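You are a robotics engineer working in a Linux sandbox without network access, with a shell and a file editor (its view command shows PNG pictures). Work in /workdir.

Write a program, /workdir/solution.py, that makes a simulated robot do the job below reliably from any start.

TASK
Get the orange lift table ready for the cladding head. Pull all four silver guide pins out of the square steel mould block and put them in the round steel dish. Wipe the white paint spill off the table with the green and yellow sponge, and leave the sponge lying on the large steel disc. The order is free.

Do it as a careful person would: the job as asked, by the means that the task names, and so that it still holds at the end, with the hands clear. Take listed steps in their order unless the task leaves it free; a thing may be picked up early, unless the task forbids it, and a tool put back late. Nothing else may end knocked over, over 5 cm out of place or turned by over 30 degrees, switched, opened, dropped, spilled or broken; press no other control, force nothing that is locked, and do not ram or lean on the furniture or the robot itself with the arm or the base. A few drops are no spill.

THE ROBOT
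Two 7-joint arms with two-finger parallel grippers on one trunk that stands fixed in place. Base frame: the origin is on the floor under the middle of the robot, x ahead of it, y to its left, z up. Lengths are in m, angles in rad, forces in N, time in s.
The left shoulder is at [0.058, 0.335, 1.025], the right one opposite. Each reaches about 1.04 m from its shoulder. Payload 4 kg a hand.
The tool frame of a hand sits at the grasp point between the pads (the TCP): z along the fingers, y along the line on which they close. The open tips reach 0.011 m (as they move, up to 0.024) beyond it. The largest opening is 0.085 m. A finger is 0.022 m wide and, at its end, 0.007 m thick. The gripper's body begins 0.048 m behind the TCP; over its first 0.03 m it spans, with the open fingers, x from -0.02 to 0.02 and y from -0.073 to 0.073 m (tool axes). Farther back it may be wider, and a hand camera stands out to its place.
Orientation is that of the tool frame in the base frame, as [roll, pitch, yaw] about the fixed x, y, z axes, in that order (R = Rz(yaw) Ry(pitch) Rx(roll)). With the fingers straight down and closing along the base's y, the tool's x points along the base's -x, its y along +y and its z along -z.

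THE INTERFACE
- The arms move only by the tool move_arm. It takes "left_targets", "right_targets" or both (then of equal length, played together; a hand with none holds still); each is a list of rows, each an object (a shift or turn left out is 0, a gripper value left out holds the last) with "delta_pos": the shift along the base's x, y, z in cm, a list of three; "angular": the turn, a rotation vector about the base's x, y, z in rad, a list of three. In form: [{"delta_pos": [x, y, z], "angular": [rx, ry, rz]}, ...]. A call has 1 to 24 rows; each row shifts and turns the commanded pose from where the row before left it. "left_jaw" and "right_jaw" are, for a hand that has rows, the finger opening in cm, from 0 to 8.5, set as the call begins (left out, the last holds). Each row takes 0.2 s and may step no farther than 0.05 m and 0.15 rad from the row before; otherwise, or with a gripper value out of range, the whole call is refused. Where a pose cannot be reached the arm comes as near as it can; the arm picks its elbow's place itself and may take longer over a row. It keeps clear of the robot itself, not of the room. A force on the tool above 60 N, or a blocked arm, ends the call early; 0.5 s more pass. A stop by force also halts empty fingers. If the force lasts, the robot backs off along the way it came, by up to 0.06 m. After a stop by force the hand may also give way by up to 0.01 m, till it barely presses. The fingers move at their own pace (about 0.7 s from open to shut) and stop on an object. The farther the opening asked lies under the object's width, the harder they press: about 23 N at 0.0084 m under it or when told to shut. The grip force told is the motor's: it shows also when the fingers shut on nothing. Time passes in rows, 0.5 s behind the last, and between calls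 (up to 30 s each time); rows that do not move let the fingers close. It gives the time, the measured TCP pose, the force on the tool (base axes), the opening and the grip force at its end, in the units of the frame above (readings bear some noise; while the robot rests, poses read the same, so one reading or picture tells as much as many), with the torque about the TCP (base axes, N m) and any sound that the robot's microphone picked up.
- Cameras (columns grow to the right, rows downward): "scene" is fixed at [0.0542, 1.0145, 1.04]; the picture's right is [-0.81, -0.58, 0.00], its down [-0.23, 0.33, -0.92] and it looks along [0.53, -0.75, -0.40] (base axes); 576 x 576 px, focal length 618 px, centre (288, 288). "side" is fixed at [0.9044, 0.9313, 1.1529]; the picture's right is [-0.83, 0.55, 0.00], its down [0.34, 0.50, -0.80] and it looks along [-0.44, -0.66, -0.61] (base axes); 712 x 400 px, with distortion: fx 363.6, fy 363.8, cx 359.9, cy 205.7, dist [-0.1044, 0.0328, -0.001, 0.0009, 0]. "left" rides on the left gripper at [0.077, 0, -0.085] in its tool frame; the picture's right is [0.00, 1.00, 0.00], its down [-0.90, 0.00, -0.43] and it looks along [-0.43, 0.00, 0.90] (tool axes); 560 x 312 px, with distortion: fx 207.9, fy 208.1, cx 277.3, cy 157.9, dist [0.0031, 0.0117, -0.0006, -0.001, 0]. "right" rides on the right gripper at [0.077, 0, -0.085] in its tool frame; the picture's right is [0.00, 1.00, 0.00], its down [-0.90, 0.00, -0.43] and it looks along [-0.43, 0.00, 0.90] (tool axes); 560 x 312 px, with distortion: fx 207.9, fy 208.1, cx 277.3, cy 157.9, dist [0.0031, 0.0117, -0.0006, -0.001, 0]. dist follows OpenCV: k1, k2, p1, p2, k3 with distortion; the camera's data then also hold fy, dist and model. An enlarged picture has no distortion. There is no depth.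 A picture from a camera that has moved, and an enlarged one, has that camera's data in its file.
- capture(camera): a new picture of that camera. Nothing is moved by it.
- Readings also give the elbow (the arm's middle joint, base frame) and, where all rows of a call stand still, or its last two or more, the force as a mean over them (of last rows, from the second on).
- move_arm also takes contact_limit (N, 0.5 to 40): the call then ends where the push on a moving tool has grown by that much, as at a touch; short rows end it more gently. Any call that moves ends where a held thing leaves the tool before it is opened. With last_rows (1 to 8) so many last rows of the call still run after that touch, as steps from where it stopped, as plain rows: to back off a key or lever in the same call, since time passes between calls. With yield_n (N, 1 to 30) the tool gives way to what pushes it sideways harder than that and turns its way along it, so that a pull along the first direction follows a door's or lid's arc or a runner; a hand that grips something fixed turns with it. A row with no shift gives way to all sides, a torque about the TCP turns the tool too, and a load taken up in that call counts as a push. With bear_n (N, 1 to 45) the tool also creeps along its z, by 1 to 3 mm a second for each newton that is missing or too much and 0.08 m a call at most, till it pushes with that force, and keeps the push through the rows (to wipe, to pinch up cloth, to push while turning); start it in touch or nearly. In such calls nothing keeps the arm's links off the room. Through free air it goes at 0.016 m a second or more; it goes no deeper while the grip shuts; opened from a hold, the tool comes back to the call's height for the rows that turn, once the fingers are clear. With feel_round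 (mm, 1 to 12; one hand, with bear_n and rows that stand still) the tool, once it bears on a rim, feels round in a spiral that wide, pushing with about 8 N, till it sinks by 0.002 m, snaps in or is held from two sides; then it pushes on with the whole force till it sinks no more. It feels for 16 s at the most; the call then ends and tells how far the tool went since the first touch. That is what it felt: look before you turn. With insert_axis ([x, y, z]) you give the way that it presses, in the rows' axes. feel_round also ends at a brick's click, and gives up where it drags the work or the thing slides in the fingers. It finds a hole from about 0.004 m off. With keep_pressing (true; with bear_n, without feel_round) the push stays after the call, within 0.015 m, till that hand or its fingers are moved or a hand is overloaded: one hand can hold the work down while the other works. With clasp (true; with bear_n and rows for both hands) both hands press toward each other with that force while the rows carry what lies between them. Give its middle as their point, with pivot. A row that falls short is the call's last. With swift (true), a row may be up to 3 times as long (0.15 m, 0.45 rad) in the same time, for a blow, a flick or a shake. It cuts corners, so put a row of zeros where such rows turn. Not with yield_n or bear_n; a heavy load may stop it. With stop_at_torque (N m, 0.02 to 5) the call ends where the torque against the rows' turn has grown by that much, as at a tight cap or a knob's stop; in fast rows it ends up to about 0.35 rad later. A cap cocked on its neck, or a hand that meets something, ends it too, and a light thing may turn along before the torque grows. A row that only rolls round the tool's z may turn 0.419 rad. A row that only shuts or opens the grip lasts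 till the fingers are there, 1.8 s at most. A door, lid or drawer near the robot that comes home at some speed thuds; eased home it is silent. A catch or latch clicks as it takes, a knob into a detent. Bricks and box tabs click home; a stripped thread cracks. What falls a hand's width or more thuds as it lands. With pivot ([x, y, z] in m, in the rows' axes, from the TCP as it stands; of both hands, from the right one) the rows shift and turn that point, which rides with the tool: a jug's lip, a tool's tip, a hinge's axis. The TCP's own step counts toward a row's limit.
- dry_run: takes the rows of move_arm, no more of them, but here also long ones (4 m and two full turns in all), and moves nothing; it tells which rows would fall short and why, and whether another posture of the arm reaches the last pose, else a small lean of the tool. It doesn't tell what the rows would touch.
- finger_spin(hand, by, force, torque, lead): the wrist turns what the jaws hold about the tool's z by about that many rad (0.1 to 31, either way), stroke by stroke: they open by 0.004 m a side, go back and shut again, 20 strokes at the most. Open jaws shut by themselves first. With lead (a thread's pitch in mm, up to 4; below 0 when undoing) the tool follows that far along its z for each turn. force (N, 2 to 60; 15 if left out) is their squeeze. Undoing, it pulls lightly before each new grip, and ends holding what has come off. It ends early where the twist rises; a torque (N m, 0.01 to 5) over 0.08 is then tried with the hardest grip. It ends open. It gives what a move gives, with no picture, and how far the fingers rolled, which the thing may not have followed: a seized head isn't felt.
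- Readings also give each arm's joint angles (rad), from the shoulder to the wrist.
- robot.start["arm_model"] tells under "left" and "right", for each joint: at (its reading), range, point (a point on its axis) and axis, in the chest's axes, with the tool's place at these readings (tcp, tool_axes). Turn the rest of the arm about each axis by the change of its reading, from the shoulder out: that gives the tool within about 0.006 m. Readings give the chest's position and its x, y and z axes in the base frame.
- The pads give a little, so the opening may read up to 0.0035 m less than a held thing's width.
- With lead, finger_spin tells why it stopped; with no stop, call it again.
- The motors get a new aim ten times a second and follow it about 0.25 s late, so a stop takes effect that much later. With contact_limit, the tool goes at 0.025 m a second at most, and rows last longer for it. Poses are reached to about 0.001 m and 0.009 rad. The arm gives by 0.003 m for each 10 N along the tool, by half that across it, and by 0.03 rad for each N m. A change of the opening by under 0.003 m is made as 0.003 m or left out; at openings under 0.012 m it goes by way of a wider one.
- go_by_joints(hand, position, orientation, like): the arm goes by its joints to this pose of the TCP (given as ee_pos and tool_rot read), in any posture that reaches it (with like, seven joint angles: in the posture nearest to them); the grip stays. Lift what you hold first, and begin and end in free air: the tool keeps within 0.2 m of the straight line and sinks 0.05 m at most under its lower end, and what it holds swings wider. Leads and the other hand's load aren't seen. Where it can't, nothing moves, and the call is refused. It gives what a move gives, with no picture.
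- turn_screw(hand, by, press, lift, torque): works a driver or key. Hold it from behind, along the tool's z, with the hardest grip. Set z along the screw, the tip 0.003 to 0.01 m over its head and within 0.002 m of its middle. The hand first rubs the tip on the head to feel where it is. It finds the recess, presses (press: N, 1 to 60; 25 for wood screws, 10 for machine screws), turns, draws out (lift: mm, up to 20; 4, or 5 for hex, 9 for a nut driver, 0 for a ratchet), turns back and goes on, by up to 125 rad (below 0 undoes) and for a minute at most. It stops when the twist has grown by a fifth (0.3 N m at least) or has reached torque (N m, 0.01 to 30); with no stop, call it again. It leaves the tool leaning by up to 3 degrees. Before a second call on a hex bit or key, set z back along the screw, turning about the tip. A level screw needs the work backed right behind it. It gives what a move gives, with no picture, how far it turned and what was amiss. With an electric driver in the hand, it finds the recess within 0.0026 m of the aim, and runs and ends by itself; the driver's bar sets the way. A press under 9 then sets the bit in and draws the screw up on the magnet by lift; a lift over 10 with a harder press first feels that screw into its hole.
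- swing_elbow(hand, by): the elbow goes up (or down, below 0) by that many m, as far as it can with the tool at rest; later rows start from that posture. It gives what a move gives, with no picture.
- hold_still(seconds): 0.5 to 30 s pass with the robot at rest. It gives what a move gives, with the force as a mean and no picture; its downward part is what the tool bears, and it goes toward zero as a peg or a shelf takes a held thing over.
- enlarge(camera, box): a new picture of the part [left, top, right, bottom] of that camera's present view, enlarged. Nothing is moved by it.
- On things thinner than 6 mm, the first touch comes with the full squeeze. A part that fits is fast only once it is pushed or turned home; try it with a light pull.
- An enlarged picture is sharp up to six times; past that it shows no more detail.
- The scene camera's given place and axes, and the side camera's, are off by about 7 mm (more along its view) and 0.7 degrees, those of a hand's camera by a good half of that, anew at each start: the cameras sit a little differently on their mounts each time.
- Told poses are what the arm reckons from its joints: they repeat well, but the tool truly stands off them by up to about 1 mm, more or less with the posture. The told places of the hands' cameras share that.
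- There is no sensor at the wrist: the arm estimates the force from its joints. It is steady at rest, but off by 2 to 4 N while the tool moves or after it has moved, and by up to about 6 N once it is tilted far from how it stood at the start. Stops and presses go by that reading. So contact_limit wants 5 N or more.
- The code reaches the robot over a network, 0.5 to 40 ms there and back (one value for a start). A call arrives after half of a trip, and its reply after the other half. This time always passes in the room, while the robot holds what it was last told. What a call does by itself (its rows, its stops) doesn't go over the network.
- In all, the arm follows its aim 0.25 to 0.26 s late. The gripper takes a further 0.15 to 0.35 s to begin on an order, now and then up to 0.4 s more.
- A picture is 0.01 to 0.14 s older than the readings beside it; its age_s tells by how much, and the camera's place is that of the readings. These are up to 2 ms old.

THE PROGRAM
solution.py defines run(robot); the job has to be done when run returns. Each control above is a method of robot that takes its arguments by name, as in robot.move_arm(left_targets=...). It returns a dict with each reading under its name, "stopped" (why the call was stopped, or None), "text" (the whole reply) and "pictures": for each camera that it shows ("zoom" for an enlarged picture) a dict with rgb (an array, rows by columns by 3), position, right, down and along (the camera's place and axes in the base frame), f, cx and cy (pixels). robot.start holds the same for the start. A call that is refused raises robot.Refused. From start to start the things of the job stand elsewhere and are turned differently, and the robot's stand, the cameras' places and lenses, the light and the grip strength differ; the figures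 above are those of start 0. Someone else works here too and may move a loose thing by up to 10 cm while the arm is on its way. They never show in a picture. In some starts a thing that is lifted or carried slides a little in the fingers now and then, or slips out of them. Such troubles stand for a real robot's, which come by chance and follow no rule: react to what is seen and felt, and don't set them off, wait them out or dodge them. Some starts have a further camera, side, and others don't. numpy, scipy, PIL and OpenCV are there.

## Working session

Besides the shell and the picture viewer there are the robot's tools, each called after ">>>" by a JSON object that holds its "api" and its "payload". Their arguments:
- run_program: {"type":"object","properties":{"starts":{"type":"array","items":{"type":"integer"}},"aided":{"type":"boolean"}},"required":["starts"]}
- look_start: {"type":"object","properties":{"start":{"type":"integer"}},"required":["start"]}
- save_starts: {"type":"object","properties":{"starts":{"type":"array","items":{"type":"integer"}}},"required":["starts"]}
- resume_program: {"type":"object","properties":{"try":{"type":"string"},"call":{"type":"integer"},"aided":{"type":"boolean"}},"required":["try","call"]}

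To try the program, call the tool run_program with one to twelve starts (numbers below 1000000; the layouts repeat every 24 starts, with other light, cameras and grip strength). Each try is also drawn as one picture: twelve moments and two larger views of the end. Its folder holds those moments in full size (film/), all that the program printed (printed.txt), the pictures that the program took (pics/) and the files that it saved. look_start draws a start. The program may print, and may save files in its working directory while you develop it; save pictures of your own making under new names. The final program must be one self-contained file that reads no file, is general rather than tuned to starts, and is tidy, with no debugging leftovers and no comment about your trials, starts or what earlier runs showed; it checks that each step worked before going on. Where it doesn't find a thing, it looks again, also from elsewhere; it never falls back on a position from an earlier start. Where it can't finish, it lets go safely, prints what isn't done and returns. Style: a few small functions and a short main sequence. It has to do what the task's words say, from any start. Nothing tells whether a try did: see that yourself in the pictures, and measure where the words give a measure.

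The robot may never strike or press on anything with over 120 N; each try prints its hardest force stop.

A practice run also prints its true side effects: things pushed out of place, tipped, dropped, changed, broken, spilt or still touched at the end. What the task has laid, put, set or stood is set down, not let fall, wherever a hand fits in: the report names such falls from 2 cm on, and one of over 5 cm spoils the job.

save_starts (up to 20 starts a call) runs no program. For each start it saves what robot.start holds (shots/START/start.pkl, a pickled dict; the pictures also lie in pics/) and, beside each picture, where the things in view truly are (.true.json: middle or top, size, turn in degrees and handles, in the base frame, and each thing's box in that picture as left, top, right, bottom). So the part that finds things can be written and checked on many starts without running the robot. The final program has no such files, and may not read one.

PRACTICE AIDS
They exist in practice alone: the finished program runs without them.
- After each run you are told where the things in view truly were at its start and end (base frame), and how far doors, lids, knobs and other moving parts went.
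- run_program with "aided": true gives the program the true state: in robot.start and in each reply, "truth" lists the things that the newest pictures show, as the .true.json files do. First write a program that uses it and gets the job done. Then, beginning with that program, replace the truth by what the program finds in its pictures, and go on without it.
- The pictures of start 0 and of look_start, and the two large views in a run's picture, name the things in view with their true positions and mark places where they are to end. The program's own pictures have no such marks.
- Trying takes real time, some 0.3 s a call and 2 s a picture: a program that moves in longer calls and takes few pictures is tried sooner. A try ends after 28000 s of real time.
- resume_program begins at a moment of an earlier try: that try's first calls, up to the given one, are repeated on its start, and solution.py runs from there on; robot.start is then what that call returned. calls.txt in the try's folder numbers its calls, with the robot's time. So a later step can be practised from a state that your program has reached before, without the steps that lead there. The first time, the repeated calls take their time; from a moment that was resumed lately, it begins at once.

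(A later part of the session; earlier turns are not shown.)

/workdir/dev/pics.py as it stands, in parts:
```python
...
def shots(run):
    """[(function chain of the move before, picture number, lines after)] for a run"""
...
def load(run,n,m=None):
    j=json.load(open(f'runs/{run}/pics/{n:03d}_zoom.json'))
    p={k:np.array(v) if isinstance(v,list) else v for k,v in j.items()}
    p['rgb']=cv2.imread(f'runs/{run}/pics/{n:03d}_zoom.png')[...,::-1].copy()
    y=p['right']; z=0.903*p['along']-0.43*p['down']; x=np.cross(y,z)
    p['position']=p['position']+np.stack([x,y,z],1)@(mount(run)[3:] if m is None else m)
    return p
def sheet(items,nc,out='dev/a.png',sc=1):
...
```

```bash
cd /workdir && cat dev/tr.py; ls runs/014_start136 runs/014_start136/pics | head -80; grep -n 'TROUBLE' runs/014_start136/trace.txt runs/014_start140/trace.txt runs/014_start143/trace.txt
```

```text
import sys,re
run=sys.argv[1]; L=open(f'runs/{run}/trace.txt').read().split('\n')
pat=sys.argv[2] if len(sys.argv)>2 else r'DROP|TROUBLE|match pin \[|dish change|FAKE|take<pick|come_round<pick.*contact|pin light'
lo,hi=(int(sys.argv[3]),int(sys.argv[4])) if len(sys.argv)>3 else (0,9999)
n=0; last=''
for l in L:
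    m=re.match(r'#(\d+)',l)
    if m: n=int(m[1])
    if lo<=n<=hi and re.search(pat,l):
        l=re.sub(r'\s+',' ',l)[:190]
        print(('' if m else f'({n}) ')+l)
runs/014_start136:
calls.txt
film
film.png
pics
printed.txt
solution.py
trace.txt

runs/014_start136/pics:
000_left.json
000_left.png
000_right.json
000_right.png
000_scene.json
000_scene.png
000_side.json
000_side.png
005_zoom.json
005_zoom.png
008_zoom.json
008_zoom.png
011_zoom.json
011_zoom.png
014_zoom.json
014_zoom.png
017_zoom.json
017_zoom.png
019_zoom.json
019_zoom.png
022_zoom.json
022_zoom.png
024_zoom.json
024_zoom.png
027_zoom.json
027_zoom.png
029_zoom.json
029_zoom.png
031_zoom.json
031_zoom.png
041_zoom.json
041_zoom.png
052_zoom.json
052_zoom.png
062_zoom.json
062_zoom.png
070_zoom.json
070_zoom.png
078_zoom.json
078_zoom.png
090_zoom.json
090_zoom.png
100_zoom.json
100_zoom.png
108_zoom.json
108_zoom.png
110_zoom.json
110_zoom.png
112_zoom.json
112_zoom.png
122_zoom.json
122_zoom.png
130_zoom.json
130_zoom.png
132_zoom.json
132_zoom.png
134_zoom.json
134_zoom.png
143_zoom.json
143_zoom.png
151_zoom.json
151_zoom.png
153_zoom.json
153_zoom.png
155_zoom.json
155_zoom.png
158_zoom.json
158_zoom.png
160_zoom.json
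160_zoom.png
runs/014_start136/trace.txt:47:TROUBLE move_pin stopped in row 2 (left hand): the held thing left the tool; the commanded pose is now the measured one
runs/014_start136/trace.txt:57:TROUBLE move_pin the pin 1 did not come along
runs/014_start136/trace.txt:76:TROUBLE move_pin something is in the way
runs/014_start136/trace.txt:85:TROUBLE move_pin something is in the way
runs/014_start136/trace.txt:94:TROUBLE move_pin something is in the way
runs/014_start136/trace.txt:99:TROUBLE free_hand stopped in row 9 (left hand): the held thing left the tool; the commanded pose is now the measured one
runs/014_start140/trace.txt:71:TROUBLE move_pin the pin 2 did not come along
runs/014_start140/trace.txt:131:TROUBLE move_pin the pin 4 did not come along
runs/014_start143/trace.txt:49:TROUBLE move_pin stopped in row 11 (left hand): the held thing left the tool; the commanded pose is now the measured one
runs/014_start143/trace.txt:120:TROUBLE move_pin the pin 3 did not come along
runs/014_start143/trace.txt:157:TROUBLE move_pin stopped in row 7 (left hand): the held thing left the tool; the commanded pose is now the measured one
runs/014_start143/trace.txt:172:TROUBLE move_pin the pin did not come along
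runs/014_start143/trace.txt:248:TROUBLE clear_spill some paint is left
```

View /workdir/runs/014_start136/film.png

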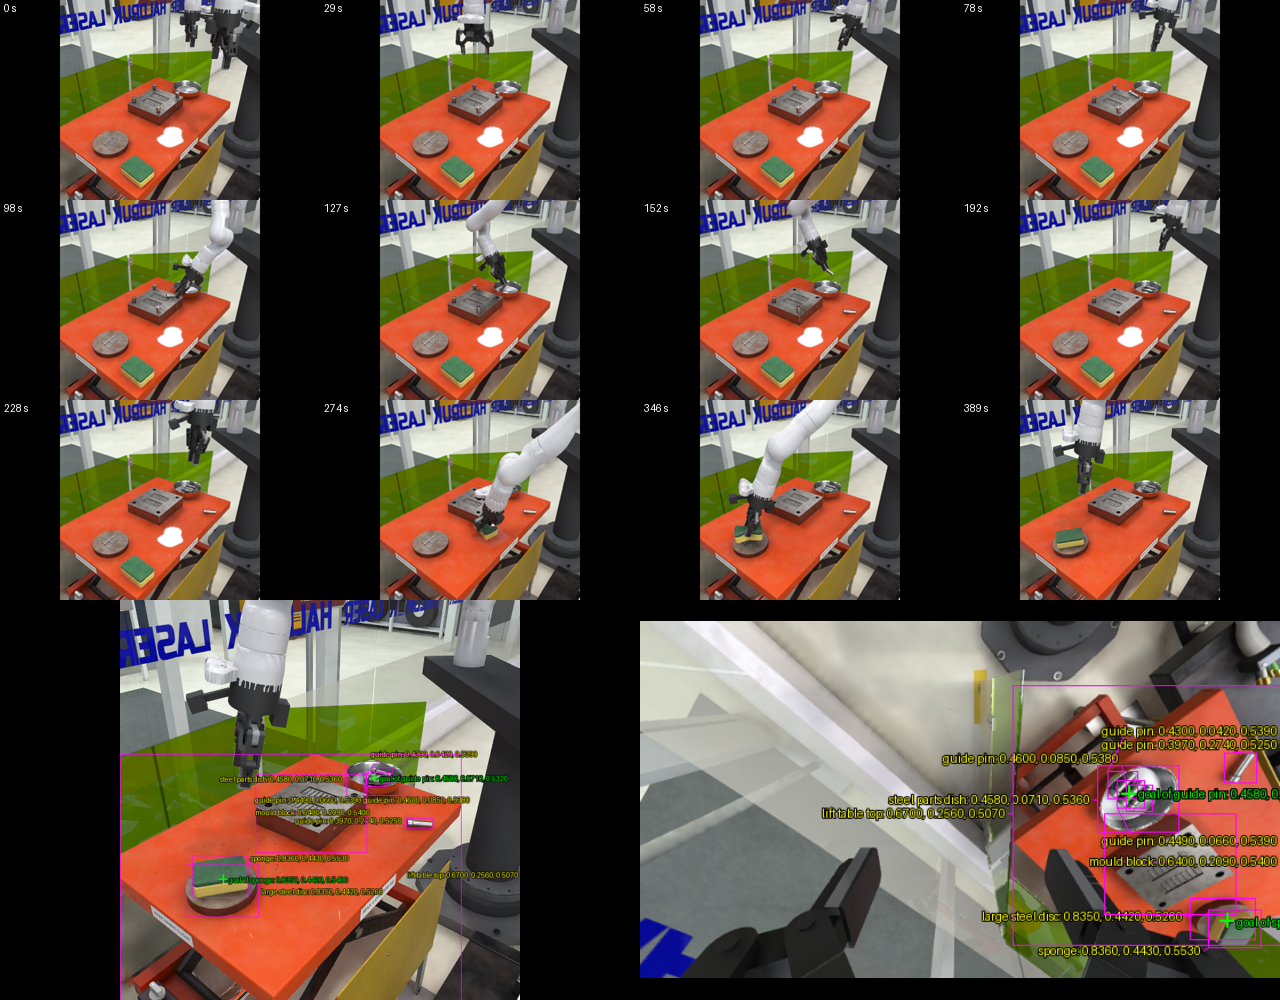

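```bash
cd /workdir && python dev/tr.py 014_start136 . 26 104 | cut -c1-200
```

```text
#26 65.2 travel<come_round<pull_pin 5 [0.5298, 0.2008, 0.6584] [3.138, -0.518, -0.275] F [0.3, 0.4, 1.9] w 0.05 0.1 
#27 68.3 come_round<pull_pin<fetch_pin 13 {'contact_limit': 12} [0.5295, 0.2003, 0.5957] [3.136, -0.518, -0.274] F [0.8, 0.0, 1.4] w 0.05 0.0 
#28 69.8 jaw<take<pull_pin 2 {'left_jaw': 0.0} [0.5294, 0.2005, 0.5958] [3.138, -0.518, -0.274] F [0.6, 0.2, 1.7] w 0.021 26.6 
#29 72.1 take<pull_pin<fetch_pin 9 {'contact_limit': 30} [0.5293, 0.2011, 0.6357] [3.136, -0.517, -0.274] F [-0.6, -1.3, -1.4] w 0.021 26.5 
#30 73.3 rise<travel<look 2 [0.5294, 0.2009, 0.6578] [3.136, -0.518, -0.274] F [-0.3, -0.5, 1.9] w 0.0 21.6 stopped in row 2 (left hand): the held thing left the tool; the commanded pose is 
(30) TROUBLE move_pin stopped in row 2 (left hand): the held thing left the tool; the commanded pose is now the measured one
#31 75.8 travel<look<see_head 5 [0.4823, 0.2136, 0.8219] [-3.136, -0.215, -0.278] F [-0.4, -0.6, -0.1] w 0.0 22.1 
#32 enlarge {'camera': 'left', 'box': [251, 81, 303, 135]}
(32) match pin 1 [0.5356 0.1965 0.5912 0. ] 0.116 0.115
(32) pin light -0.027
#33 77.6 jaw<come_round<pull_pin 2 {'left_jaw': 5.0} [0.4819, 0.2135, 0.8217] [-3.138, -0.213, -0.278] F [-0.4, -0.2, 0.5] w 0.05 0.0 
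#34 80.3 travel<come_round<pull_pin 5 [0.5284, 0.1985, 0.6587] [3.138, -0.524, -0.288] F [1.8, -0.4, 2.0] w 0.05 0.0 
#35 83.5 come_round<pull_pin<fetch_pin 13 {'contact_limit': 12} [0.5267, 0.1988, 0.5955] [-3.136, -0.518, -0.285] F [1.5, 0.3, 0.6] w 0.05 0.1 
#36 85.4 jaw<take<pull_pin 2 {'left_jaw': 0.0} [0.5244, 0.2, 0.5982] [-3.136, -0.519, -0.283] F [0.5, -0.1, 2.3] w 0.0 22.0 stopped in row 2 (left hand): the held thing left the tool; the co
#37 86.9 jaw<take<pull_pin 2 {'left_jaw': 3.0} [0.5252, 0.2003, 0.5979] [-3.136, -0.519, -0.283] F [0.1, -0.5, 0.3] w 0.03 0.1 
(37) TROUBLE move_pin the pin 1 did not come along
#38 88.3 rise<free_hand<attempt 4 [0.5249, 0.2001, 0.6581] [-3.136, -0.519, -0.283] F [0.5, 0.6, 0.5] w 0.03 0.1 
#39 91.0 travel<look<see_head 5 [0.4824, 0.214, 0.8213] [-3.141, -0.212, -0.279] F [0.1, -0.5, -0.2] w 0.03 0.0 
#40 enlarge {'camera': 'left', 'box': [251, 81, 303, 135]}
(40) match pin 1 [0.5399 0.1964 0.5912 0. ] 0.238 0.235
(40) pin light 0.294
#41 92.6 jaw<come_round<pull_pin 2 {'left_jaw': 5.0} [0.4826, 0.2138, 0.8213] [3.14, -0.212, -0.279] F [0.3, -0.6, 0.0] w 0.05 0.0 
#42 95.4 travel<come_round<pull_pin 5 [0.5319, 0.1986, 0.6587] [-3.134, -0.523, -0.284] F [0.8, 0.7, 1.5] w 0.05 0.0 
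#43 98.5 come_round<pull_pin<fetch_pin 13 {'contact_limit': 12} [0.5315, 0.1989, 0.596] [3.138, -0.522, -0.278] F [0.6, 0.7, 1.5] w 0.05 0.1 
#44 100.0 jaw<take<pull_pin 2 {'left_jaw': 0.0} [0.5315, 0.1991, 0.5964] [3.138, -0.522, -0.278] F [-0.3, 1.0, 2.8] w 0.016 26.6 
#45 102.5 take<pull_pin<fetch_pin 9 {'contact_limit': 30} [0.5317, 0.1987, 0.6359] [3.138, -0.522, -0.278] F [0.3, 0.5, 0.4] w 0.016 26.8 
#46 103.6 rise<travel<look 2 [0.5318, 0.1986, 0.6577] [3.138, -0.52, -0.278] F [0.7, -0.4, 0.2] w 0.016 26.9 
#47 107.2 travel<look<find 11 [0.4767, 0.0594, 0.6687] [3.141, 0.517, -0.578] F [-1.1, 0.7, -2.4] w 0.016 27.1 
#48 enlarge {'camera': 'left', 'box': [117, 0, 437, 249]}
(48) match dish [0.4569 0.0737 0.5552 0. ] 0.82 0.797
#49 108.4 travel<lower<set_down 1 [0.4886, 0.0911, 0.6585] [3.141, 0.522, -0.581] F [-0.7, -0.5, -1.9] w 0.016 26.6 
#50 111.4 lower<set_down<move_pin 12 {'contact_limit': 12} [0.4874, 0.0892, 0.603] [-3.138, 0.515, -0.579] F [-1.4, 0.3, -0.8] w 0.016 26.6 
#51 112.6 lower<set_down<move_pin 9 {'contact_limit': 6} [0.4886, 0.0897, 0.5999] [-3.138, 0.515, -0.579] F [-0.7, -0.3, 0.1] w 0.016 26.4 stopped in row 4 (left hand): the force on the tool
#52 113.7 lower<set_down<move_pin 8 {'contact_limit': 6} [0.4884, 0.0899, 0.5992] [3.14, 0.522, -0.581] F [-0.3, -0.6, -1.5] w 0.016 26.1 stopped in row 3 (left hand): the force on the tool 
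(52) TROUBLE move_pin something is in the way
#53 114.8 rise<travel<look 3 [0.4881, 0.0905, 0.6589] [3.14, 0.52, -0.579] F [-0.2, -0.1, -1.8] w 0.016 26.6 
#54 115.5 travel<look<find 1 [0.4775, 0.0602, 0.6685] [-3.138, 0.513, -0.585] F [-0.3, 0.0, -2.2] w 0.016 26.8 
#55 enlarge {'camera': 'left', 'box': [117, 0, 437, 249]}
(55) match dish [0.4572 0.0733 0.5552 0. ] 0.82 0.817
#56 116.8 travel<lower<set_down 1 [0.4877, 0.09, 0.6582] [3.14, 0.522, -0.579] F [-0.8, -0.2, -2.1] w 0.016 26.6 
#57 119.5 lower<set_down<move_pin 11 {'contact_limit': 12} [0.4874, 0.0894, 0.6026] [3.138, 0.522, -0.579] F [-0.7, 0.3, -1.7] w 0.016 26.6 
#58 120.7 lower<set_down<move_pin 9 {'contact_limit': 6} [0.4886, 0.0898, 0.5989] [3.138, 0.522, -0.579] F [-0.3, 0.1, 0.5] w 0.016 26.6 stopped in row 3 (left hand): the force on the tool c
#59 121.7 lower<set_down<move_pin 8 {'contact_limit': 6} [0.4887, 0.0898, 0.5987] [3.138, 0.522, -0.579] F [-1.6, 0.6, -0.2] w 0.016 26.4 stopped in row 2 (left hand): the force on the tool 
(59) TROUBLE move_pin something is in the way
#60 122.9 rise<travel<look 3 [0.4883, 0.09, 0.6589] [3.138, 0.522, -0.578] F [-0.4, -0.3, -1.3] w 0.016 26.8 
#61 123.6 travel<look<find 1 [0.4774, 0.0595, 0.6674] [-3.138, 0.515, -0.585] F [-0.5, 0.3, -1.5] w 0.016 27.2 
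#62 enlarge {'camera': 'left', 'box': [117, 0, 437, 249]}
(62) match dish [0.4569 0.0735 0.5552 0. ] 0.819 0.817
#63 124.7 travel<lower<set_down 1 [0.4867, 0.0902, 0.6578] [3.14, 0.513, -0.58] F [-0.9, -0.3, -0.8] w 0.016 26.3 
#64 127.5 lower<set_down<move_pin 11 {'contact_limit': 12} [0.4888, 0.0903, 0.6044] [-3.136, 0.527, -0.576] F [-0.8, 0.2, -0.7] w 0.016 27.6 
#65 128.8 lower<set_down<move_pin 9 {'contact_limit': 6} [0.4898, 0.0903, 0.5989] [-3.136, 0.525, -0.576] F [-1.7, -0.7, -0.1] w 0.016 26.5 stopped in row 4 (left hand): the force on the too
#66 129.8 lower<set_down<move_pin 8 {'contact_limit': 6} [0.4895, 0.0905, 0.5987] [-3.136, 0.527, -0.574] F [0.1, -0.2, -0.3] w 0.016 26.8 stopped in row 2 (left hand): the force on the tool
(66) TROUBLE move_pin something is in the way
#67 130.9 rise<travel<lower 3 [0.4884, 0.0903, 0.6577] [-3.136, 0.525, -0.574] F [-0.8, -0.7, -1.2] w 0.016 26.3 
#68 132.5 travel<lower<set_down 5 [0.4447, 0.2332, 0.6585] [3.133, 0.513, -0.264] F [-0.4, 0.5, -1.0] w 0.016 27.4 
#69 134.5 lower<set_down<free_hand 14 {'contact_limit': 12} [0.4444, 0.2336, 0.6191] [3.14, 0.518, -0.26] F [-1.9, 0.1, 0.8] w 0.0 21.4 stopped in row 9 (left hand): the held thing left the 
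(69)  TEXT ['heard: thud']
(69) TROUBLE free_hand stopped in row 9 (left hand): the held thing left the tool; the commanded pose is now the measured one
#70 135.6 rise<free_hand<attempt 2 [0.4444, 0.234, 0.6585] [3.138, 0.516, -0.26] F [-1.5, -0.3, -0.8] w 0.0 21.0 
#71 137.5 travel<look<see_head 7 [0.585, 0.1275, 0.821] [-3.14, -0.209, -0.379] F [1.4, 0.2, -0.3] w 0.0 21.1 
#72 enlarge {'camera': 'left', 'box': [251, 81, 303, 135]}
(72) match pin 2 [0.6387 0.1072 0.5912 0. ] 0.372 0.368
(72) pin light 0.026
#73 139.1 jaw<come_round<pull_pin 2 {'left_jaw': 5.0} [0.5842, 0.127, 0.821] [-3.138, -0.211, -0.375] F [-0.7, -0.9, -0.2] w 0.05 0.0 
#74 141.2 travel<come_round<pull_pin 5 [0.6312, 0.1095, 0.6587] [-3.14, -0.52, -0.382] F [0.7, 1.3, 1.2] w 0.05 0.2 
#75 144.3 come_round<pull_pin<fetch_pin 13 {'contact_limit': 12} [0.6316, 0.1116, 0.5962] [3.138, -0.522, -0.364] F [0.2, -0.6, 1.6] w 0.05 0.2 
#76 146.0 jaw<take<pull_pin 2 {'left_jaw': 0.0} [0.6311, 0.1111, 0.5961] [3.137, -0.522, -0.364] F [-1.4, -2.6, 2.5] w 0.021 26.6 
#77 148.3 take<pull_pin<fetch_pin 9 {'contact_limit': 30} [0.6307, 0.1122, 0.6355] [3.138, -0.52, -0.364] F [0.5, 0.7, -1.0] w 0.021 27.1 
#78 149.3 rise<travel<look 2 [0.6311, 0.1125, 0.6578] [3.138, -0.52, -0.364] F [-0.2, 0.4, -1.8] w 0.021 27.0 
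#79 152.1 travel<look<find 10 [0.4773, 0.0592, 0.6687] [3.14, 0.511, -0.581] F [-0.8, -0.4, -0.8] w 0.021 27.2 
#80 enlarge {'camera': 'left', 'box': [117, 0, 437, 249]}
(80) match dish [0.4568 0.0731 0.5552 0. ] 0.884 0.881
#81 153.2 travel<lower<set_down 1 [0.4543, 0.0385, 0.6574] [-3.14, 0.52, -0.583] F [0.4, -0.3, -1.3] w 0.021 27.3 
#82 156.0 lower<set_down<move_pin 11 {'contact_limit': 12} [0.4537, 0.0377, 0.6028] [3.14, 0.522, -0.585] F [-0.6, 0.4, -0.3] w 0.021 26.3 
#83 158.3 lower<set_down<move_pin 9 {'contact_limit': 6} [0.4549, 0.0374, 0.5716] [3.14, 0.526, -0.576] F [0.9, -0.5, 4.6] w 0.021 26.8 
#84 160.0 jaw<set_down<move_pin 2 {'left_jaw': 3.0} [0.4547, 0.0373, 0.5717] [3.14, 0.524, -0.576] F [-0.3, 0.3, 0.4] w 0.03 0.0 
#85 161.6 rise<set_down<move_pin 5 [0.4542, 0.0382, 0.6562] [3.141, 0.52, -0.576] F [-1.0, 0.3, -1.6] w 0.03 0.1 
#86 163.5 travel<look<find 6 [0.4089, 0.1047, 0.7856] [-3.14, -0.216, -0.583] F [0.5, 0.1, -0.6] w 0.03 0.1 
#87 enlarge {'camera': 'left', 'box': [180, 0, 374, 199]}
(87) match dish [0.4579 0.0731 0.5552 0. ] 0.917 0.901
#88 164.7 travel<look<see_into_dish 1 [0.4097, 0.1044, 0.7857] [-3.14, -0.216, -0.585] F [0.0, 0.5, -0.3] w 0.03 0.2 
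#89 enlarge {'camera': 'left', 'box': [225, 52, 329, 159]}
(89) dish change 0.058
#90 166.8 travel<look<see_head 8 [0.5843, 0.3149, 0.8216] [3.135, -0.213, -0.033] F [0.3, -0.2, 0.1] w 0.03 0.1 
#91 enlarge {'camera': 'left', 'box': [251, 81, 303, 135]}
(91) match pin 3 [0.6418 0.3141 0.5912 0. ] 0.458 0.438
(91) pin light 0.065
#92 168.2 jaw<come_round<pull_pin 2 {'left_jaw': 5.0} [0.5842, 0.3152, 0.8216] [3.137, -0.213, -0.033] F [0.0, -0.1, -0.1] w 0.05 0.1 
#93 170.2 travel<come_round<pull_pin 5 [0.6339, 0.3138, 0.6584] [-3.138, -0.523, -0.04] F [0.9, -0.6, 0.2] w 0.05 0.0 
#94 173.4 come_round<pull_pin<fetch_pin 13 {'contact_limit': 12} [0.6342, 0.3144, 0.5957] [3.14, -0.522, -0.032] F [0.5, 0.6, 1.6] w 0.05 0.1 
#95 174.9 jaw<take<pull_pin 2 {'left_jaw': 0.0} [0.6341, 0.3146, 0.5956] [3.14, -0.522, -0.032] F [0.5, -0.2, 1.0] w 0.021 26.7 
#96 177.2 take<pull_pin<fetch_pin 9 {'contact_limit': 30} [0.6338, 0.3142, 0.6354] [3.14, -0.522, -0.032] F [1.1, 0.8, -1.0] w 0.021 27.3 
#97 178.2 rise<travel<look 2 [0.6334, 0.3144, 0.658] [3.14, -0.522, -0.032] F [0.9, -0.5, -0.7] w 0.021 27.0 
#98 181.4 travel<look<find 13 [0.4799, 0.0594, 0.6689] [-3.138, 0.517, -0.579] F [-0.5, 0.2, -1.0] w 0.021 27.0 
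#99 enlarge {'camera': 'left', 'box': [117, 0, 437, 249]}
(99) match dish [0.4567 0.0731 0.5552 0. ] 0.882 0.865
#100 182.5 travel<lower<set_down 1 [0.4759, 0.0733, 0.6578] [-3.138, 0.515, -0.579] F [0.0, -1.0, -0.9] w 0.021 26.7 
#101 185.2 lower<set_down<move_pin 11 {'contact_limit': 12} [0.4769, 0.0729, 0.6036] [-3.142, 0.524, -0.583] F [-2.0, 0.3, -1.3] w 0.021 26.9 
#102 187.8 lower<set_down<move_pin 9 {'contact_limit': 6} [0.4774, 0.0731, 0.5721] [-3.142, 0.522, -0.581] F [-1.2, -1.0, -1.6] w 0.021 26.8 stopped in row 9 (left hand): the force on the to
#103 189.2 jaw<set_down<move_pin 2 {'left_jaw': 3.0} [0.4776, 0.0731, 0.5723] [-3.142, 0.522, -0.581] F [-1.3, -1.1, -0.6] w 0.03 0.1 
#104 190.7 rise<set_down<move_pin 5 [0.4772, 0.0735, 0.6585] [3.14, 0.522, -0.581] F [-1.0, 0.9, -1.4] w 0.03 0.0 
```

```bash
cd /workdir && cat dev/pics.py; python dev/tr.py 014_start140 'take<|rise<travel<look|TROUBLE|match pin|pin light|TEXT|dish change' 26 130 | cut -c1-190; echo; python dev/tr.py 014_start143 'take<|rise<travel<look|TROUBLE|match pin|pin light|TEXT|dish change|lower<|stopped|paint' 26 230 | cut -c1-190
```

```text
import re,json,cv2,numpy as np
def shots(run):
    """[(function chain of the move before, picture number, lines after)] for a run"""
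    import glob
    nums=sorted(int(f.split('/')[-1][:3]) for f in glob.glob(f'runs/{run}/pics/*_zoom.png'))
    L=open(f'runs/{run}/trace.txt').read().split('\n'); out=[]
    for i,l in enumerate(L):
        if ' enlarge ' in l:
            after=[]
            for m in L[i+1:]:
                if m.startswith('#'): break
                after.append(m)
            prev=[m for m in L[:i] if m.startswith('#') and 'enlarge' not in m]
            out.append([prev[-1].split()[2] if prev else '',after])
    return [(o[0],n,o[1]) for o,n in zip(out,nums[-len(out):])]
def mount(run):
    for l in open(f'runs/{run}/trace.txt'):
        if l.startswith('calib'): return np.array([float(x) for x in re.findall(r'-?\d+\.\d*(?:e-?\d+)?',l)[:6]])
    return np.zeros(6)
def load(run,n,m=None):
    j=json.load(open(f'runs/{run}/pics/{n:03d}_zoom.json'))
    p={k:np.array(v) if isinstance(v,list) else v for k,v in j.items()}
    p['rgb']=cv2.imread(f'runs/{run}/pics/{n:03d}_zoom.png')[...,::-1].copy()
    y=p['right']; z=0.903*p['along']-0.43*p['down']; x=np.cross(y,z)
    p['position']=p['position']+np.stack([x,y,z],1)@(mount(run)[3:] if m is None else m)
    return p
def sheet(items,nc,out='dev/a.png',sc=1):
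    ims=[]
    for label,a in items:
        a=np.ascontiguousarray(a if a.ndim==3 else np.dstack([a]*3)).astype('u1')
        a=cv2.resize(a,None,fx=sc,fy=sc,interpolation=cv2.INTER_AREA if sc<1 else cv2.INTER_CUBIC)
        cv2.putText(a,str(label),(3,13),0,0.45,(0,255,255),1); ims.append(a)
    h=max(a.shape[0] for a in ims);w=max(a.shape[1] for a in ims)
    ims=[np.pad(a,((0,h-a.shape[0]),(0,w-a.shape[1]),(0,0))) for a in ims]
    while len(ims)%nc: ims.append(ims[0]*0)
    cv2.imwrite(out,np.vstack([np.hstack(ims[i:i+nc]) for i in range(0,len(ims),nc)])[:,:,::-1])
if __name__=='__main__':
    import sys
    pat,nc,sc=sys.argv[1],int(sys.argv[2]),float(sys.argv[3])
    items=[]
    for run in sys.argv[4:]:
        run=run.rstrip('/').split('/')[-1]
        for fn,n,after in shots(run):
            if re.search(pat,fn+' '+' '.join(after)):
                a=load(run,n)['rgb']
                items.append((f'{run[9:]}:{n} {after[-1][-22:] if after else ""}',a[:,100:460]))
    sheet(items,nc,sc=sc)
#28 67.1 jaw<take<pull_pin 2 {'left_jaw': 0.0} [0.4562, 0.1951, 0.5966] [3.138, -0.518, 0.075] F [-0.8, -0.5, 0.9] w 0.021 26.5 
#29 69.4 take<pull_pin<fetch_pin 9 {'contact_limit': 30} [0.4563, 0.1955, 0.6363] [3.138, -0.517, 0.077] F [0.1, -1.2, -2.3] w 0.021 27.1 
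#30 70.3 rise<travel<look 2 [0.4562, 0.1949, 0.658] [3.138, -0.517, 0.075] F [0.5, -1.6, -1.7] w 0.021 27.0 
(41) dish change 0.303
(43) match pin 2 [0.571 0.311 0.5916 0. ] 0.436 0.396
(43) pin light 0.049
#47 96.7 jaw<take<pull_pin 2 {'left_jaw': 0.0} [0.5628, 0.3108, 0.5969] [3.138, -0.518, -0.045] F [0.0, -0.6, 0.4] w 0.021 26.3 
#48 98.5 take<pull_pin<fetch_pin 9 {'contact_limit': 30} [0.5624, 0.3112, 0.6266] [3.138, -0.522, -0.046] F [-0.7, -0.3, 1.1] w 0.0 17.3 stopped in row 7 (left hand): the held thing left the
#49 100.0 jaw<take<pull_pin 2 {'left_jaw': 3.0} [0.5624, 0.3112, 0.6266] [3.138, -0.522, -0.046] F [-0.8, -0.2, 1.0] w 0.03 0.1 
(49) TROUBLE move_pin the pin 2 did not come along
#50 100.9 rise<travel<look 2 [0.5623, 0.3111, 0.6589] [3.138, -0.522, -0.046] F [-0.5, -0.1, -0.1] w 0.03 0.1 
(52) match pin 2 [0.5703 0.312 0.5916 0. ] 0.444 0.422
(52) pin light 0.049
#56 112.6 jaw<take<pull_pin 2 {'left_jaw': 0.0} [0.562, 0.313, 0.5962] [-3.14, -0.516, -0.047] F [0.3, -1.1, 1.6] w 0.021 26.7 
#57 114.9 take<pull_pin<fetch_pin 9 {'contact_limit': 30} [0.5619, 0.3127, 0.6364] [-3.14, -0.516, -0.047] F [0.4, -0.7, -2.8] w 0.021 27.1 
#58 115.8 rise<travel<look 2 [0.5621, 0.3125, 0.6577] [-3.14, -0.516, -0.047] F [0.1, -0.8, -2.1] w 0.021 26.5 
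(69) dish change 0.316
(71) match pin 3 [0.5669 0.1049 0.5916 0. ] 0.386 0.366
(71) pin light 0.005
#75 141.6 jaw<take<pull_pin 2 {'left_jaw': 0.0} [0.5589, 0.109, 0.596] [3.138, -0.515, -0.419] F [-0.3, 0.1, 0.2] w 0.021 27.1 
#76 143.9 take<pull_pin<fetch_pin 9 {'contact_limit': 30} [0.5591, 0.1086, 0.636] [3.138, -0.515, -0.419] F [-0.5, -0.4, -2.2] w 0.021 26.7 
#77 144.8 rise<travel<look 2 [0.5596, 0.1089, 0.6584] [3.138, -0.515, -0.42] F [-0.7, -0.6, -2.7] w 0.021 27.2 
(88) dish change 0.316
(90) match pin 4 [0.6718 0.2202 0.5916 0. ] 0.362 0.335
(90) pin light 0.029
#94 170.4 jaw<take<pull_pin 2 {'left_jaw': 0.0} [0.663, 0.2213, 0.5957] [3.138, -0.518, -0.185] F [-0.5, 0.0, 0.6] w 0.021 26.5 
#95 172.5 take<pull_pin<fetch_pin 9 {'contact_limit': 30} [0.6629, 0.2214, 0.6338] [3.138, -0.518, -0.183] F [-0.7, -0.7, -0.6] w 0.0 19.4 stopped in row 9 (left hand): the held thing left t
#96 174.0 jaw<take<pull_pin 2 {'left_jaw': 3.0} [0.6627, 0.2214, 0.6339] [3.138, -0.518, -0.183] F [-1.1, -1.0, -0.2] w 0.03 0.1 
(96) TROUBLE move_pin the pin 4 did not come along
#97 174.9 rise<travel<look 2 [0.6623, 0.2214, 0.659] [3.138, -0.518, -0.183] F [-0.3, -1.4, -0.5] w 0.03 0.1 
(99) match pin 4 [0.6711 0.2204 0.5916 0. ] 0.374 0.373
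(99) pin light 0.032
#103 185.7 jaw<take<pull_pin 2 {'left_jaw': 0.0} [0.6636, 0.2225, 0.5962] [3.14, -0.522, -0.184] F [1.2, -0.5, 1.5] w 0.02 26.3 
#104 188.0 take<pull_pin<fetch_pin 9 {'contact_limit': 30} [0.663, 0.2222, 0.6362] [3.14, -0.522, -0.184] F [0.1, -0.9, -1.1] w 0.02 26.8 
#105 188.9 rise<travel<look 2 [0.6636, 0.2226, 0.6581] [3.14, -0.522, -0.185] F [-0.8, -0.8, -1.5] w 0.02 26.5 
(116) dish change 0.285
#129 223.5 jaw<take<take_sponge 2 {'left_jaw': 4.0} [0.6158, 0.5455, 0.5519] [-3.14, -0.007, 1.099] F [0.1, -1.3, 3.8] w 0.043 6.6 
#130 225.8 take<take_sponge<clear_spill 9 {'contact_limit': 30} [0.6149, 0.545, 0.5891] [-3.14, -0.005, 1.101] F [-0.8, 0.8, -1.5] w 0.042 5.1 

#28 71.5 jaw<take<pull_pin 2 {'left_jaw': 0.0} [0.4606, 0.1993, 0.5979] [3.14, -0.526, -0.328] F [2.6, 0.0, 1.3] w 0.021 19.5 
#29 73.8 take<pull_pin<fetch_pin 9 {'contact_limit': 30} [0.4605, 0.199, 0.637] [-3.141, -0.522, -0.328] F [0.3, 1.1, -4.7] w 0.021 19.5 
#30 74.8 rise<travel<look 2 [0.4606, 0.1995, 0.6591] [3.14, -0.524, -0.328] F [0.8, -0.1, -3.7] w 0.021 20.3 
#31 78.3 travel<look<find 11 [0.3529, 0.1142, 0.6684] [-3.138, 0.517, -0.644] F [-0.5, -1.2, -0.5] w 0.0 10.5 stopped in row 11 (left hand): the held thing left the tool; the commanded pose 
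(31)  TEXT ['heard: thud']
(31) TROUBLE move_pin stopped in row 11 (left hand): the held thing left the tool; the commanded pose is now the measured one
(33) match pin 1 [0.4688 0.1992 0.592 0. ] 0.128 0.127
(33) pin light -1.136
(35) match pin [0.5213 0.1956 0.573 0.8265] 0.084 0.08
(39) match pin [0.5213 0.3604 0.523 3.1072] 0.348 0.348
(41) match pin [0.5244 0.3645 0.523 3.0756] 0.414 0.411
(43) match pin [0.5373 0.365 0.523 0.4938] 0.561 0.527
(45) match pin [ 0.5228 0.3654 0.523 -0.0163] 0.407 0.403
(45) match pin [0.5394 0.3682 0.572 0. ] 0.316 0.312
(47) match pin [0.5202 0.3595 0.523 3.0435] 0.279 0.277
(51) dish change 0.148
(53) match pin 2 [0.5685 0.1052 0.592 0. ] 0.364 0.343
(53) pin light 0.009
#57 119.8 jaw<take<pull_pin 2 {'left_jaw': 0.0} [0.5593, 0.1082, 0.5969] [-3.142, -0.523, -0.422] F [0.5, 0.5, -1.6] w 0.021 20.2 
#58 122.1 take<pull_pin<fetch_pin 9 {'contact_limit': 30} [0.5593, 0.108, 0.6359] [3.14, -0.523, -0.422] F [2.3, 0.0, -3.7] w 0.021 19.8 
#59 123.0 rise<travel<look 2 [0.5591, 0.1086, 0.6591] [3.14, -0.523, -0.422] F [1.6, 0.3, -3.0] w 0.021 19.7 
#62 127.1 travel<lower<set_down 1 [0.3275, 0.0944, 0.6582] [3.14, 0.518, -0.646] F [0.3, -1.8, -1.9] w 0.021 19.9 
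#63 129.8 lower<set_down<move_pin 11 {'contact_limit': 12} [0.3268, 0.0943, 0.6049] [3.137, 0.52, -0.648] F [0.3, -2.3, -1.7] w 0.021 19.9 
#64 132.2 lower<set_down<move_pin 9 {'contact_limit': 6} [0.3287, 0.0942, 0.5763] [-3.136, 0.516, -0.634] F [-1.0, -2.3, 0.2] w 0.021 20.1 stopped in row 9 (left hand): the force on the tool
(70) dish change 0.157
(72) match pin 3 [0.5735 0.3121 0.592 0. ] 0.439 0.425
(72) pin light 0.05
#76 148.5 jaw<take<pull_pin 2 {'left_jaw': 0.0} [0.564, 0.3121, 0.5964] [3.135, -0.524, -0.04] F [1.7, -0.6, 0.0] w 0.021 20.0 
#77 150.7 take<pull_pin<fetch_pin 9 {'contact_limit': 30} [0.5639, 0.3122, 0.636] [3.136, -0.522, -0.04] F [2.1, 0.3, -2.7] w 0.0 14.7 stopped in row 9 (left hand): the held thing left the t
#78 152.3 jaw<take<pull_pin 2 {'left_jaw': 3.0} [0.5639, 0.3122, 0.636] [3.136, -0.522, -0.04] F [2.1, 0.3, -2.7] w 0.03 0.0 
(78) TROUBLE move_pin the pin 3 did not come along
#79 153.9 rise<travel<look 2 [0.5645, 0.3117, 0.659] [3.136, -0.522, -0.04] F [1.3, 1.5, -2.8] w 0.03 0.1 
(81) match pin 3 [0.572 0.3116 0.592 0. ] 0.456 0.421
(81) pin light 0.057
#85 164.6 jaw<take<pull_pin 2 {'left_jaw': 0.0} [0.563, 0.3121, 0.5973] [-3.141, -0.52, -0.045] F [2.5, 0.1, -2.4] w 0.02 19.8 
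#86 166.9 take<pull_pin<fetch_pin 9 {'contact_limit': 30} [0.5633, 0.3122, 0.6373] [-3.141, -0.52, -0.045] F [1.8, 0.3, -1.9] w 0.02 20.3 
#87 167.8 rise<travel<look 2 [0.563, 0.3124, 0.6587] [-3.141, -0.52, -0.045] F [1.3, 0.9, -2.4] w 0.02 19.2 
#90 172.1 travel<lower<set_down 1 [0.3525, 0.1281, 0.6584] [3.138, 0.517, -0.646] F [-0.3, -0.8, -2.4] w 0.02 20.0 
#91 174.8 lower<set_down<move_pin 11 {'contact_limit': 12} [0.3524, 0.1266, 0.6051] [-3.14, 0.522, -0.644] F [0.8, -2.5, -0.1] w 0.02 19.8 
#92 177.3 lower<set_down<move_pin 9 {'contact_limit': 6} [0.3539, 0.1271, 0.5758] [-3.14, 0.522, -0.642] F [0.7, -1.7, 0.2] w 0.02 19.7 stopped in row 9 (left hand): the force on the tool ch
(98) dish change 0.275
(100) match pin 4 [0.6737 0.2213 0.592 0. ] 0.398 0.39
(100) pin light 0.042
#104 193.5 jaw<take<pull_pin 2 {'left_jaw': 0.0} [0.6655, 0.2221, 0.5969] [-3.136, -0.524, -0.183] F [2.4, -0.6, -0.9] w 0.021 20.2 
#105 195.8 take<pull_pin<fetch_pin 9 {'contact_limit': 30} [0.6656, 0.223, 0.6367] [-3.138, -0.524, -0.182] F [1.9, 1.5, -4.0] w 0.021 19.9 
#106 196.7 rise<travel<look 2 [0.6654, 0.2221, 0.659] [-3.138, -0.524, -0.182] F [0.5, -0.1, -2.8] w 0.021 19.4 
#107 198.4 travel<look<find 12 [0.5025, 0.1668, 0.6647] [-3.135, 0.016, -0.426] F [0.1, -1.4, -2.2] w 0.0 12.1 stopped in row 7 (left hand): the held thing left the tool; the commanded pose 
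(107) TROUBLE move_pin stopped in row 7 (left hand): the held thing left the tool; the commanded pose is now the measured one
(109) match pin 4 [0.6761 0.2237 0.592 0. ] 0.133 0.131
(109) pin light -0.723
(111) match pin [0.5304 0.1649 0.573 0.5434] 0.271 0.265
#115 213.9 jaw<take<pick_up_pin 2 {'left_jaw': 0.0} [0.5302, 0.1646, 0.5929] [-3.142, -0.004, 0.541] F [-0.4, -0.9, -1.3] w 0.016 19.4 
#116 216.0 take<pick_up_pin<fetch_pin 9 {'contact_limit': 30} [0.5293, 0.1645, 0.6288] [-3.142, -0.004, 0.541] F [-1.0, -1.2, -1.4] w 0.0 15.9 stopped in row 9 (left hand): the held thing le
#117 217.3 jaw<take<pick_up_pin 2 {'left_jaw': 3.0} [0.5293, 0.1647, 0.6288] [-3.142, -0.004, 0.541] F [-0.8, -1.3, -1.2] w 0.03 0.0 
(117) TROUBLE move_pin the pin did not come along
(120) match pin 4 [0.6725 0.2192 0.592 0. ] 0.128 0.125
(120) pin light -0.496
(122) match pin [0.5419 0.1663 0.573 0.8959] 0.307 0.298
#126 234.9 jaw<take<pick_up_pin 2 {'left_jaw': 0.0} [0.5423, 0.1665, 0.5913] [3.138, 0.005, -2.246] F [-0.3, -0.1, -2.0] w 0.016 19.4 
#127 237.3 take<pick_up_pin<fetch_pin 9 {'contact_limit': 30} [0.5421, 0.1669, 0.6313] [3.138, 0.005, -2.246] F [1.1, -0.8, -2.7] w 0.016 20.4 
#128 238.2 rise<travel<look 2 [0.542, 0.1666, 0.6588] [3.138, 0.005, -2.246] F [0.5, -2.0, -1.7] w 0.016 20.0 
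#131 244.4 travel<lower<set_down 5 [0.3261, 0.1203, 0.6596] [-3.136, -0.003, -0.642] F [-0.5, 0.4, -1.7] w 0.016 19.2 
#132 248.0 lower<set_down<move_pin 15 {'contact_limit': 12} [0.3267, 0.1207, 0.5838] [3.136, 0.002, -0.642] F [0.8, -1.5, -2.5] w 0.016 19.7 
#133 249.4 lower<set_down<move_pin 9 {'contact_limit': 6} [0.3266, 0.1193, 0.5762] [3.136, -0.004, -0.642] F [-0.7, -1.5, -1.2] w 0.016 19.9 stopped in row 4 (left hand): the force on the to
#134 250.4 lower<set_down<move_pin 7 {'contact_limit': 6} [0.3271, 0.1197, 0.576] [3.136, -0.004, -0.642] F [-0.9, -0.7, -1.5] w 0.016 20.0 stopped in row 2 (left hand): the force on the too
(140) dish change 0.047
(142) paint [12170, 42, 18, 15, 9]
#143 262.2 travel<look<paint_left 9 [0.4794, 0.4053, 0.8435] [3.14, -0.068, 0.166] F [-0.6, -1.7, -1.4] w 0.03 0.0 
(144) paint [10237, 49]
#153 280.9 jaw<take<take_sponge 2 {'left_jaw': 4.0} [0.6615, 0.3547, 0.5518] [2.904, -0.299, -0.768] F [0.0, 0.1, 2.3] w 0.042 6.8 
#154 283.2 take<take_sponge<clear_spill 9 {'contact_limit': 30} [0.6608, 0.3541, 0.5888] [2.904, -0.297, -0.768] F [-0.9, -1.6, -2.0] w 0.042 4.8 
#156 287.3 travel<lower<wipe 5 [0.5851, 0.4195, 0.6592] [3.142, -0.301, -1.057] F [0.6, -0.8, -1.7] w 0.042 5.1 
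#157 291.2 lower<wipe<clear_spill 16 {'contact_limit': 12} [0.5854, 0.4198, 0.5804] [3.14, -0.301, -1.057] F [1.1, 0.0, -1.6] w 0.042 5.3 
#158 293.7 lower<wipe<clear_spill 9 {'contact_limit': 6} [0.5868, 0.4203, 0.5542] [-3.135, -0.302, -1.049] F [0.7, 0.2, 3.1] w 0.043 6.8 stopped in row 9 (left hand): the force on the tool c
#159 295.4 lower<wipe<clear_spill 3 {'contact_limit': 6} [0.5859, 0.4197, 0.5484] [-3.14, -0.303, -1.056] F [0.5, 0.0, 5.0] w 0.043 7.6 
#175 374.8 rise<travel<look 6 [0.5405, 0.4186, 0.656] [3.133, -0.293, -1.045] F [0.3, -0.4, -1.6] w 0.042 6.5 
#176 378.0 travel<look<paint_left 12 [0.4795, 0.4047, 0.8437] [3.136, -0.067, 0.159] F [1.4, -2.6, -2.7] w 0.042 5.3 
(177) paint [81, 31, 9]
(177) TROUBLE clear_spill some paint is left
#178 378.9 travel<look<paint_left 1 [0.4802, 0.406, 0.8447] [-3.138, -0.065, 0.166] F [0.8, -1.3, -1.8] w 0.042 5.7 
(179) paint [49]
#182 384.7 travel<lower<set_down 4 [0.8456, 0.2364, 0.6583] [3.136, -0.299, -0.128] F [0.3, -0.3, -0.5] w 0.042 6.0 
#183 387.6 lower<set_down<leave_sponge 12 {'contact_limit': 12} [0.8446, 0.237, 0.6025] [-3.141, -0.304, -0.121] F [0.5, -1.5, -2.5] w 0.042 5.4 
#184 389.9 lower<set_down<leave_sponge 9 {'contact_limit': 6} [0.8479, 0.2374, 0.5719] [-3.134, -0.302, -0.12] F [1.0, 1.1, 1.3] w 0.042 6.4 
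#191 399.9 travel<look<paint_left 11 [0.4768, 0.4056, 0.8409] [-3.138, -0.066, 0.169] F [0.8, -0.6, -1.6] w 0.075 0.0 
(192) paint [76, 9]
#201 413.4 jaw<take<take_sponge 2 {'left_jaw': 4.0} [0.8473, 0.2404, 0.5747] [-3.14, -0.305, -0.084] F [0.2, -0.5, 1.2] w 0.042 6.2 
#202 415.8 take<take_sponge<clear_spill 9 {'contact_limit': 30} [0.8464, 0.2406, 0.6106] [-3.14, -0.305, -0.084] F [-0.2, 0.3, -2.3] w 0.042 5.5 
#204 420.6 travel<lower<wipe 12 [0.5767, 0.5249, 0.6594] [3.138, -0.307, -1.225] F [1.9, -0.8, -2.3] w 0.042 4.7 
#205 424.3 lower<wipe<clear_spill 16 {'contact_limit': 12} [0.5774, 0.5252, 0.5813] [-3.138, -0.294, -1.225] F [0.8, -0.4, -0.8] w 0.042 5.4 
#206 426.9 lower<wipe<clear_spill 9 {'contact_limit': 6} [0.5778, 0.5256, 0.5526] [3.138, -0.295, -1.232] F [-0.1, 0.1, 1.9] w 0.042 6.5 stopped in row 9 (left hand): the force on the tool c
#211 448.7 rise<travel<look 6 [0.5587, 0.5204, 0.6543] [-3.141, -0.297, -1.228] F [0.1, -2.1, -2.1] w 0.042 5.2 
#212 451.9 travel<look<paint_left 13 [0.4789, 0.4062, 0.8437] [-3.138, -0.064, 0.164] F [0.9, -1.6, -2.9] w 0.042 5.7 
(213) paint [45]
#216 457.7 travel<lower<set_down 4 [0.8453, 0.236, 0.6586] [3.138, -0.293, -0.122] F [1.5, -0.2, -1.5] w 0.042 5.6 
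#217 460.6 lower<set_down<leave_sponge 12 {'contact_limit': 12} [0.8454, 0.2355, 0.6026] [-3.14, -0.3, -0.124] F [1.1, -1.5, -2.2] w 0.042 5.3 
#218 463.0 lower<set_down<leave_sponge 9 {'contact_limit': 6} [0.847, 0.2372, 0.5722] [-3.14, -0.305, -0.133] F [0.8, 0.1, 1.5] w 0.042 7.2 
```

```bash
cd /workdir && python - <<'E'
import sys; sys.path.insert(0,'dev')
from pics import *
it=[]
for r,ns in (('014_start136',[29,31,41,52,62,70]),('014_start143',None)):
    for fn,n,after in shots(r):
        if ('see_head' in fn or 'look_over' in fn or (r.endswith('136') and n in (52,62,70))):
            a=load(r,n)['rgb']; print(r,n,fn,a.shape,after[-1:] )
            s=300/max(a.shape[:2]); it.append((f'{r[-3:]}:{n}',cv2.resize(a,None,fx=s,fy=s,interpolation=cv2.INTER_AREA)))
sheet(it,6)
E
```

```text
014_start136 31 travel<look<see_head (312, 560, 3) ['pin light 0.091']
014_start136 41 travel<look<see_head (312, 560, 3) ['pin light -0.027']
014_start136 52 travel<look<see_head (312, 560, 3) ['pin light 0.294']
014_start136 62 travel<look<find (312, 560, 3) ['match dish [0.4569 0.0737 0.5552 0.    ] 0.82 0.797']
014_start136 70 travel<look<find (312, 560, 3) ['match dish [0.4572 0.0733 0.5552 0.    ] 0.82 0.817']
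014_start136 90 travel<look<see_head (312, 560, 3) ['pin light 0.026']
014_start136 112 travel<look<see_head (312, 560, 3) ['pin light 0.065']
014_start136 134 travel<look<see_head (312, 560, 3) ['pin light 0.029']
014_start136 210 travel<look<see_head (312, 560, 3) ['pin light -0.939']
014_start136 212 travel<look<look_over_block (312, 560, 3) ['match pin [0.6376 0.25   0.5722 0.8367] 0.082 0.082']
014_start143 31 travel<look<see_head (312, 560, 3) ['pin light 0.061']
014_start143 43 travel<look<see_head (312, 560, 3) ['pin light -1.136']
014_start143 45 travel<look<look_over_block (312, 560, 3) ['match pin [0.5213 0.1956 0.573  0.8265] 0.084 0.08']
014_start143 57 travel<look<look_over_table (312, 560, 3) ['match pin [0.5394 0.3682 0.572  0.    ] 0.316 0.312']
014_start143 67 travel<look<see_head (312, 560, 3) ['pin light 0.009']
014_start143 89 travel<look<see_head (312, 560, 3) ['pin light 0.05']
014_start143 100 travel<look<see_head (312, 560, 3) ['pin light 0.057']
014_start143 122 travel<look<see_head (312, 560, 3) ['pin light 0.042']
014_start143 132 travel<look<see_head (312, 560, 3) ['pin light -0.723']
014_start143 135 travel<look<look_over_block (312, 560, 3) ['match pin [0.5304 0.1649 0.573  0.5434] 0.271 0.265']
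014_start143 145 travel<look<see_head (312, 560, 3) ['pin light -0.496']
014_start143 147 travel<look<look_over_block (312, 560, 3) ['match pin [0.5419 0.1663 0.573  0.8959] 0.307 0.298']
```

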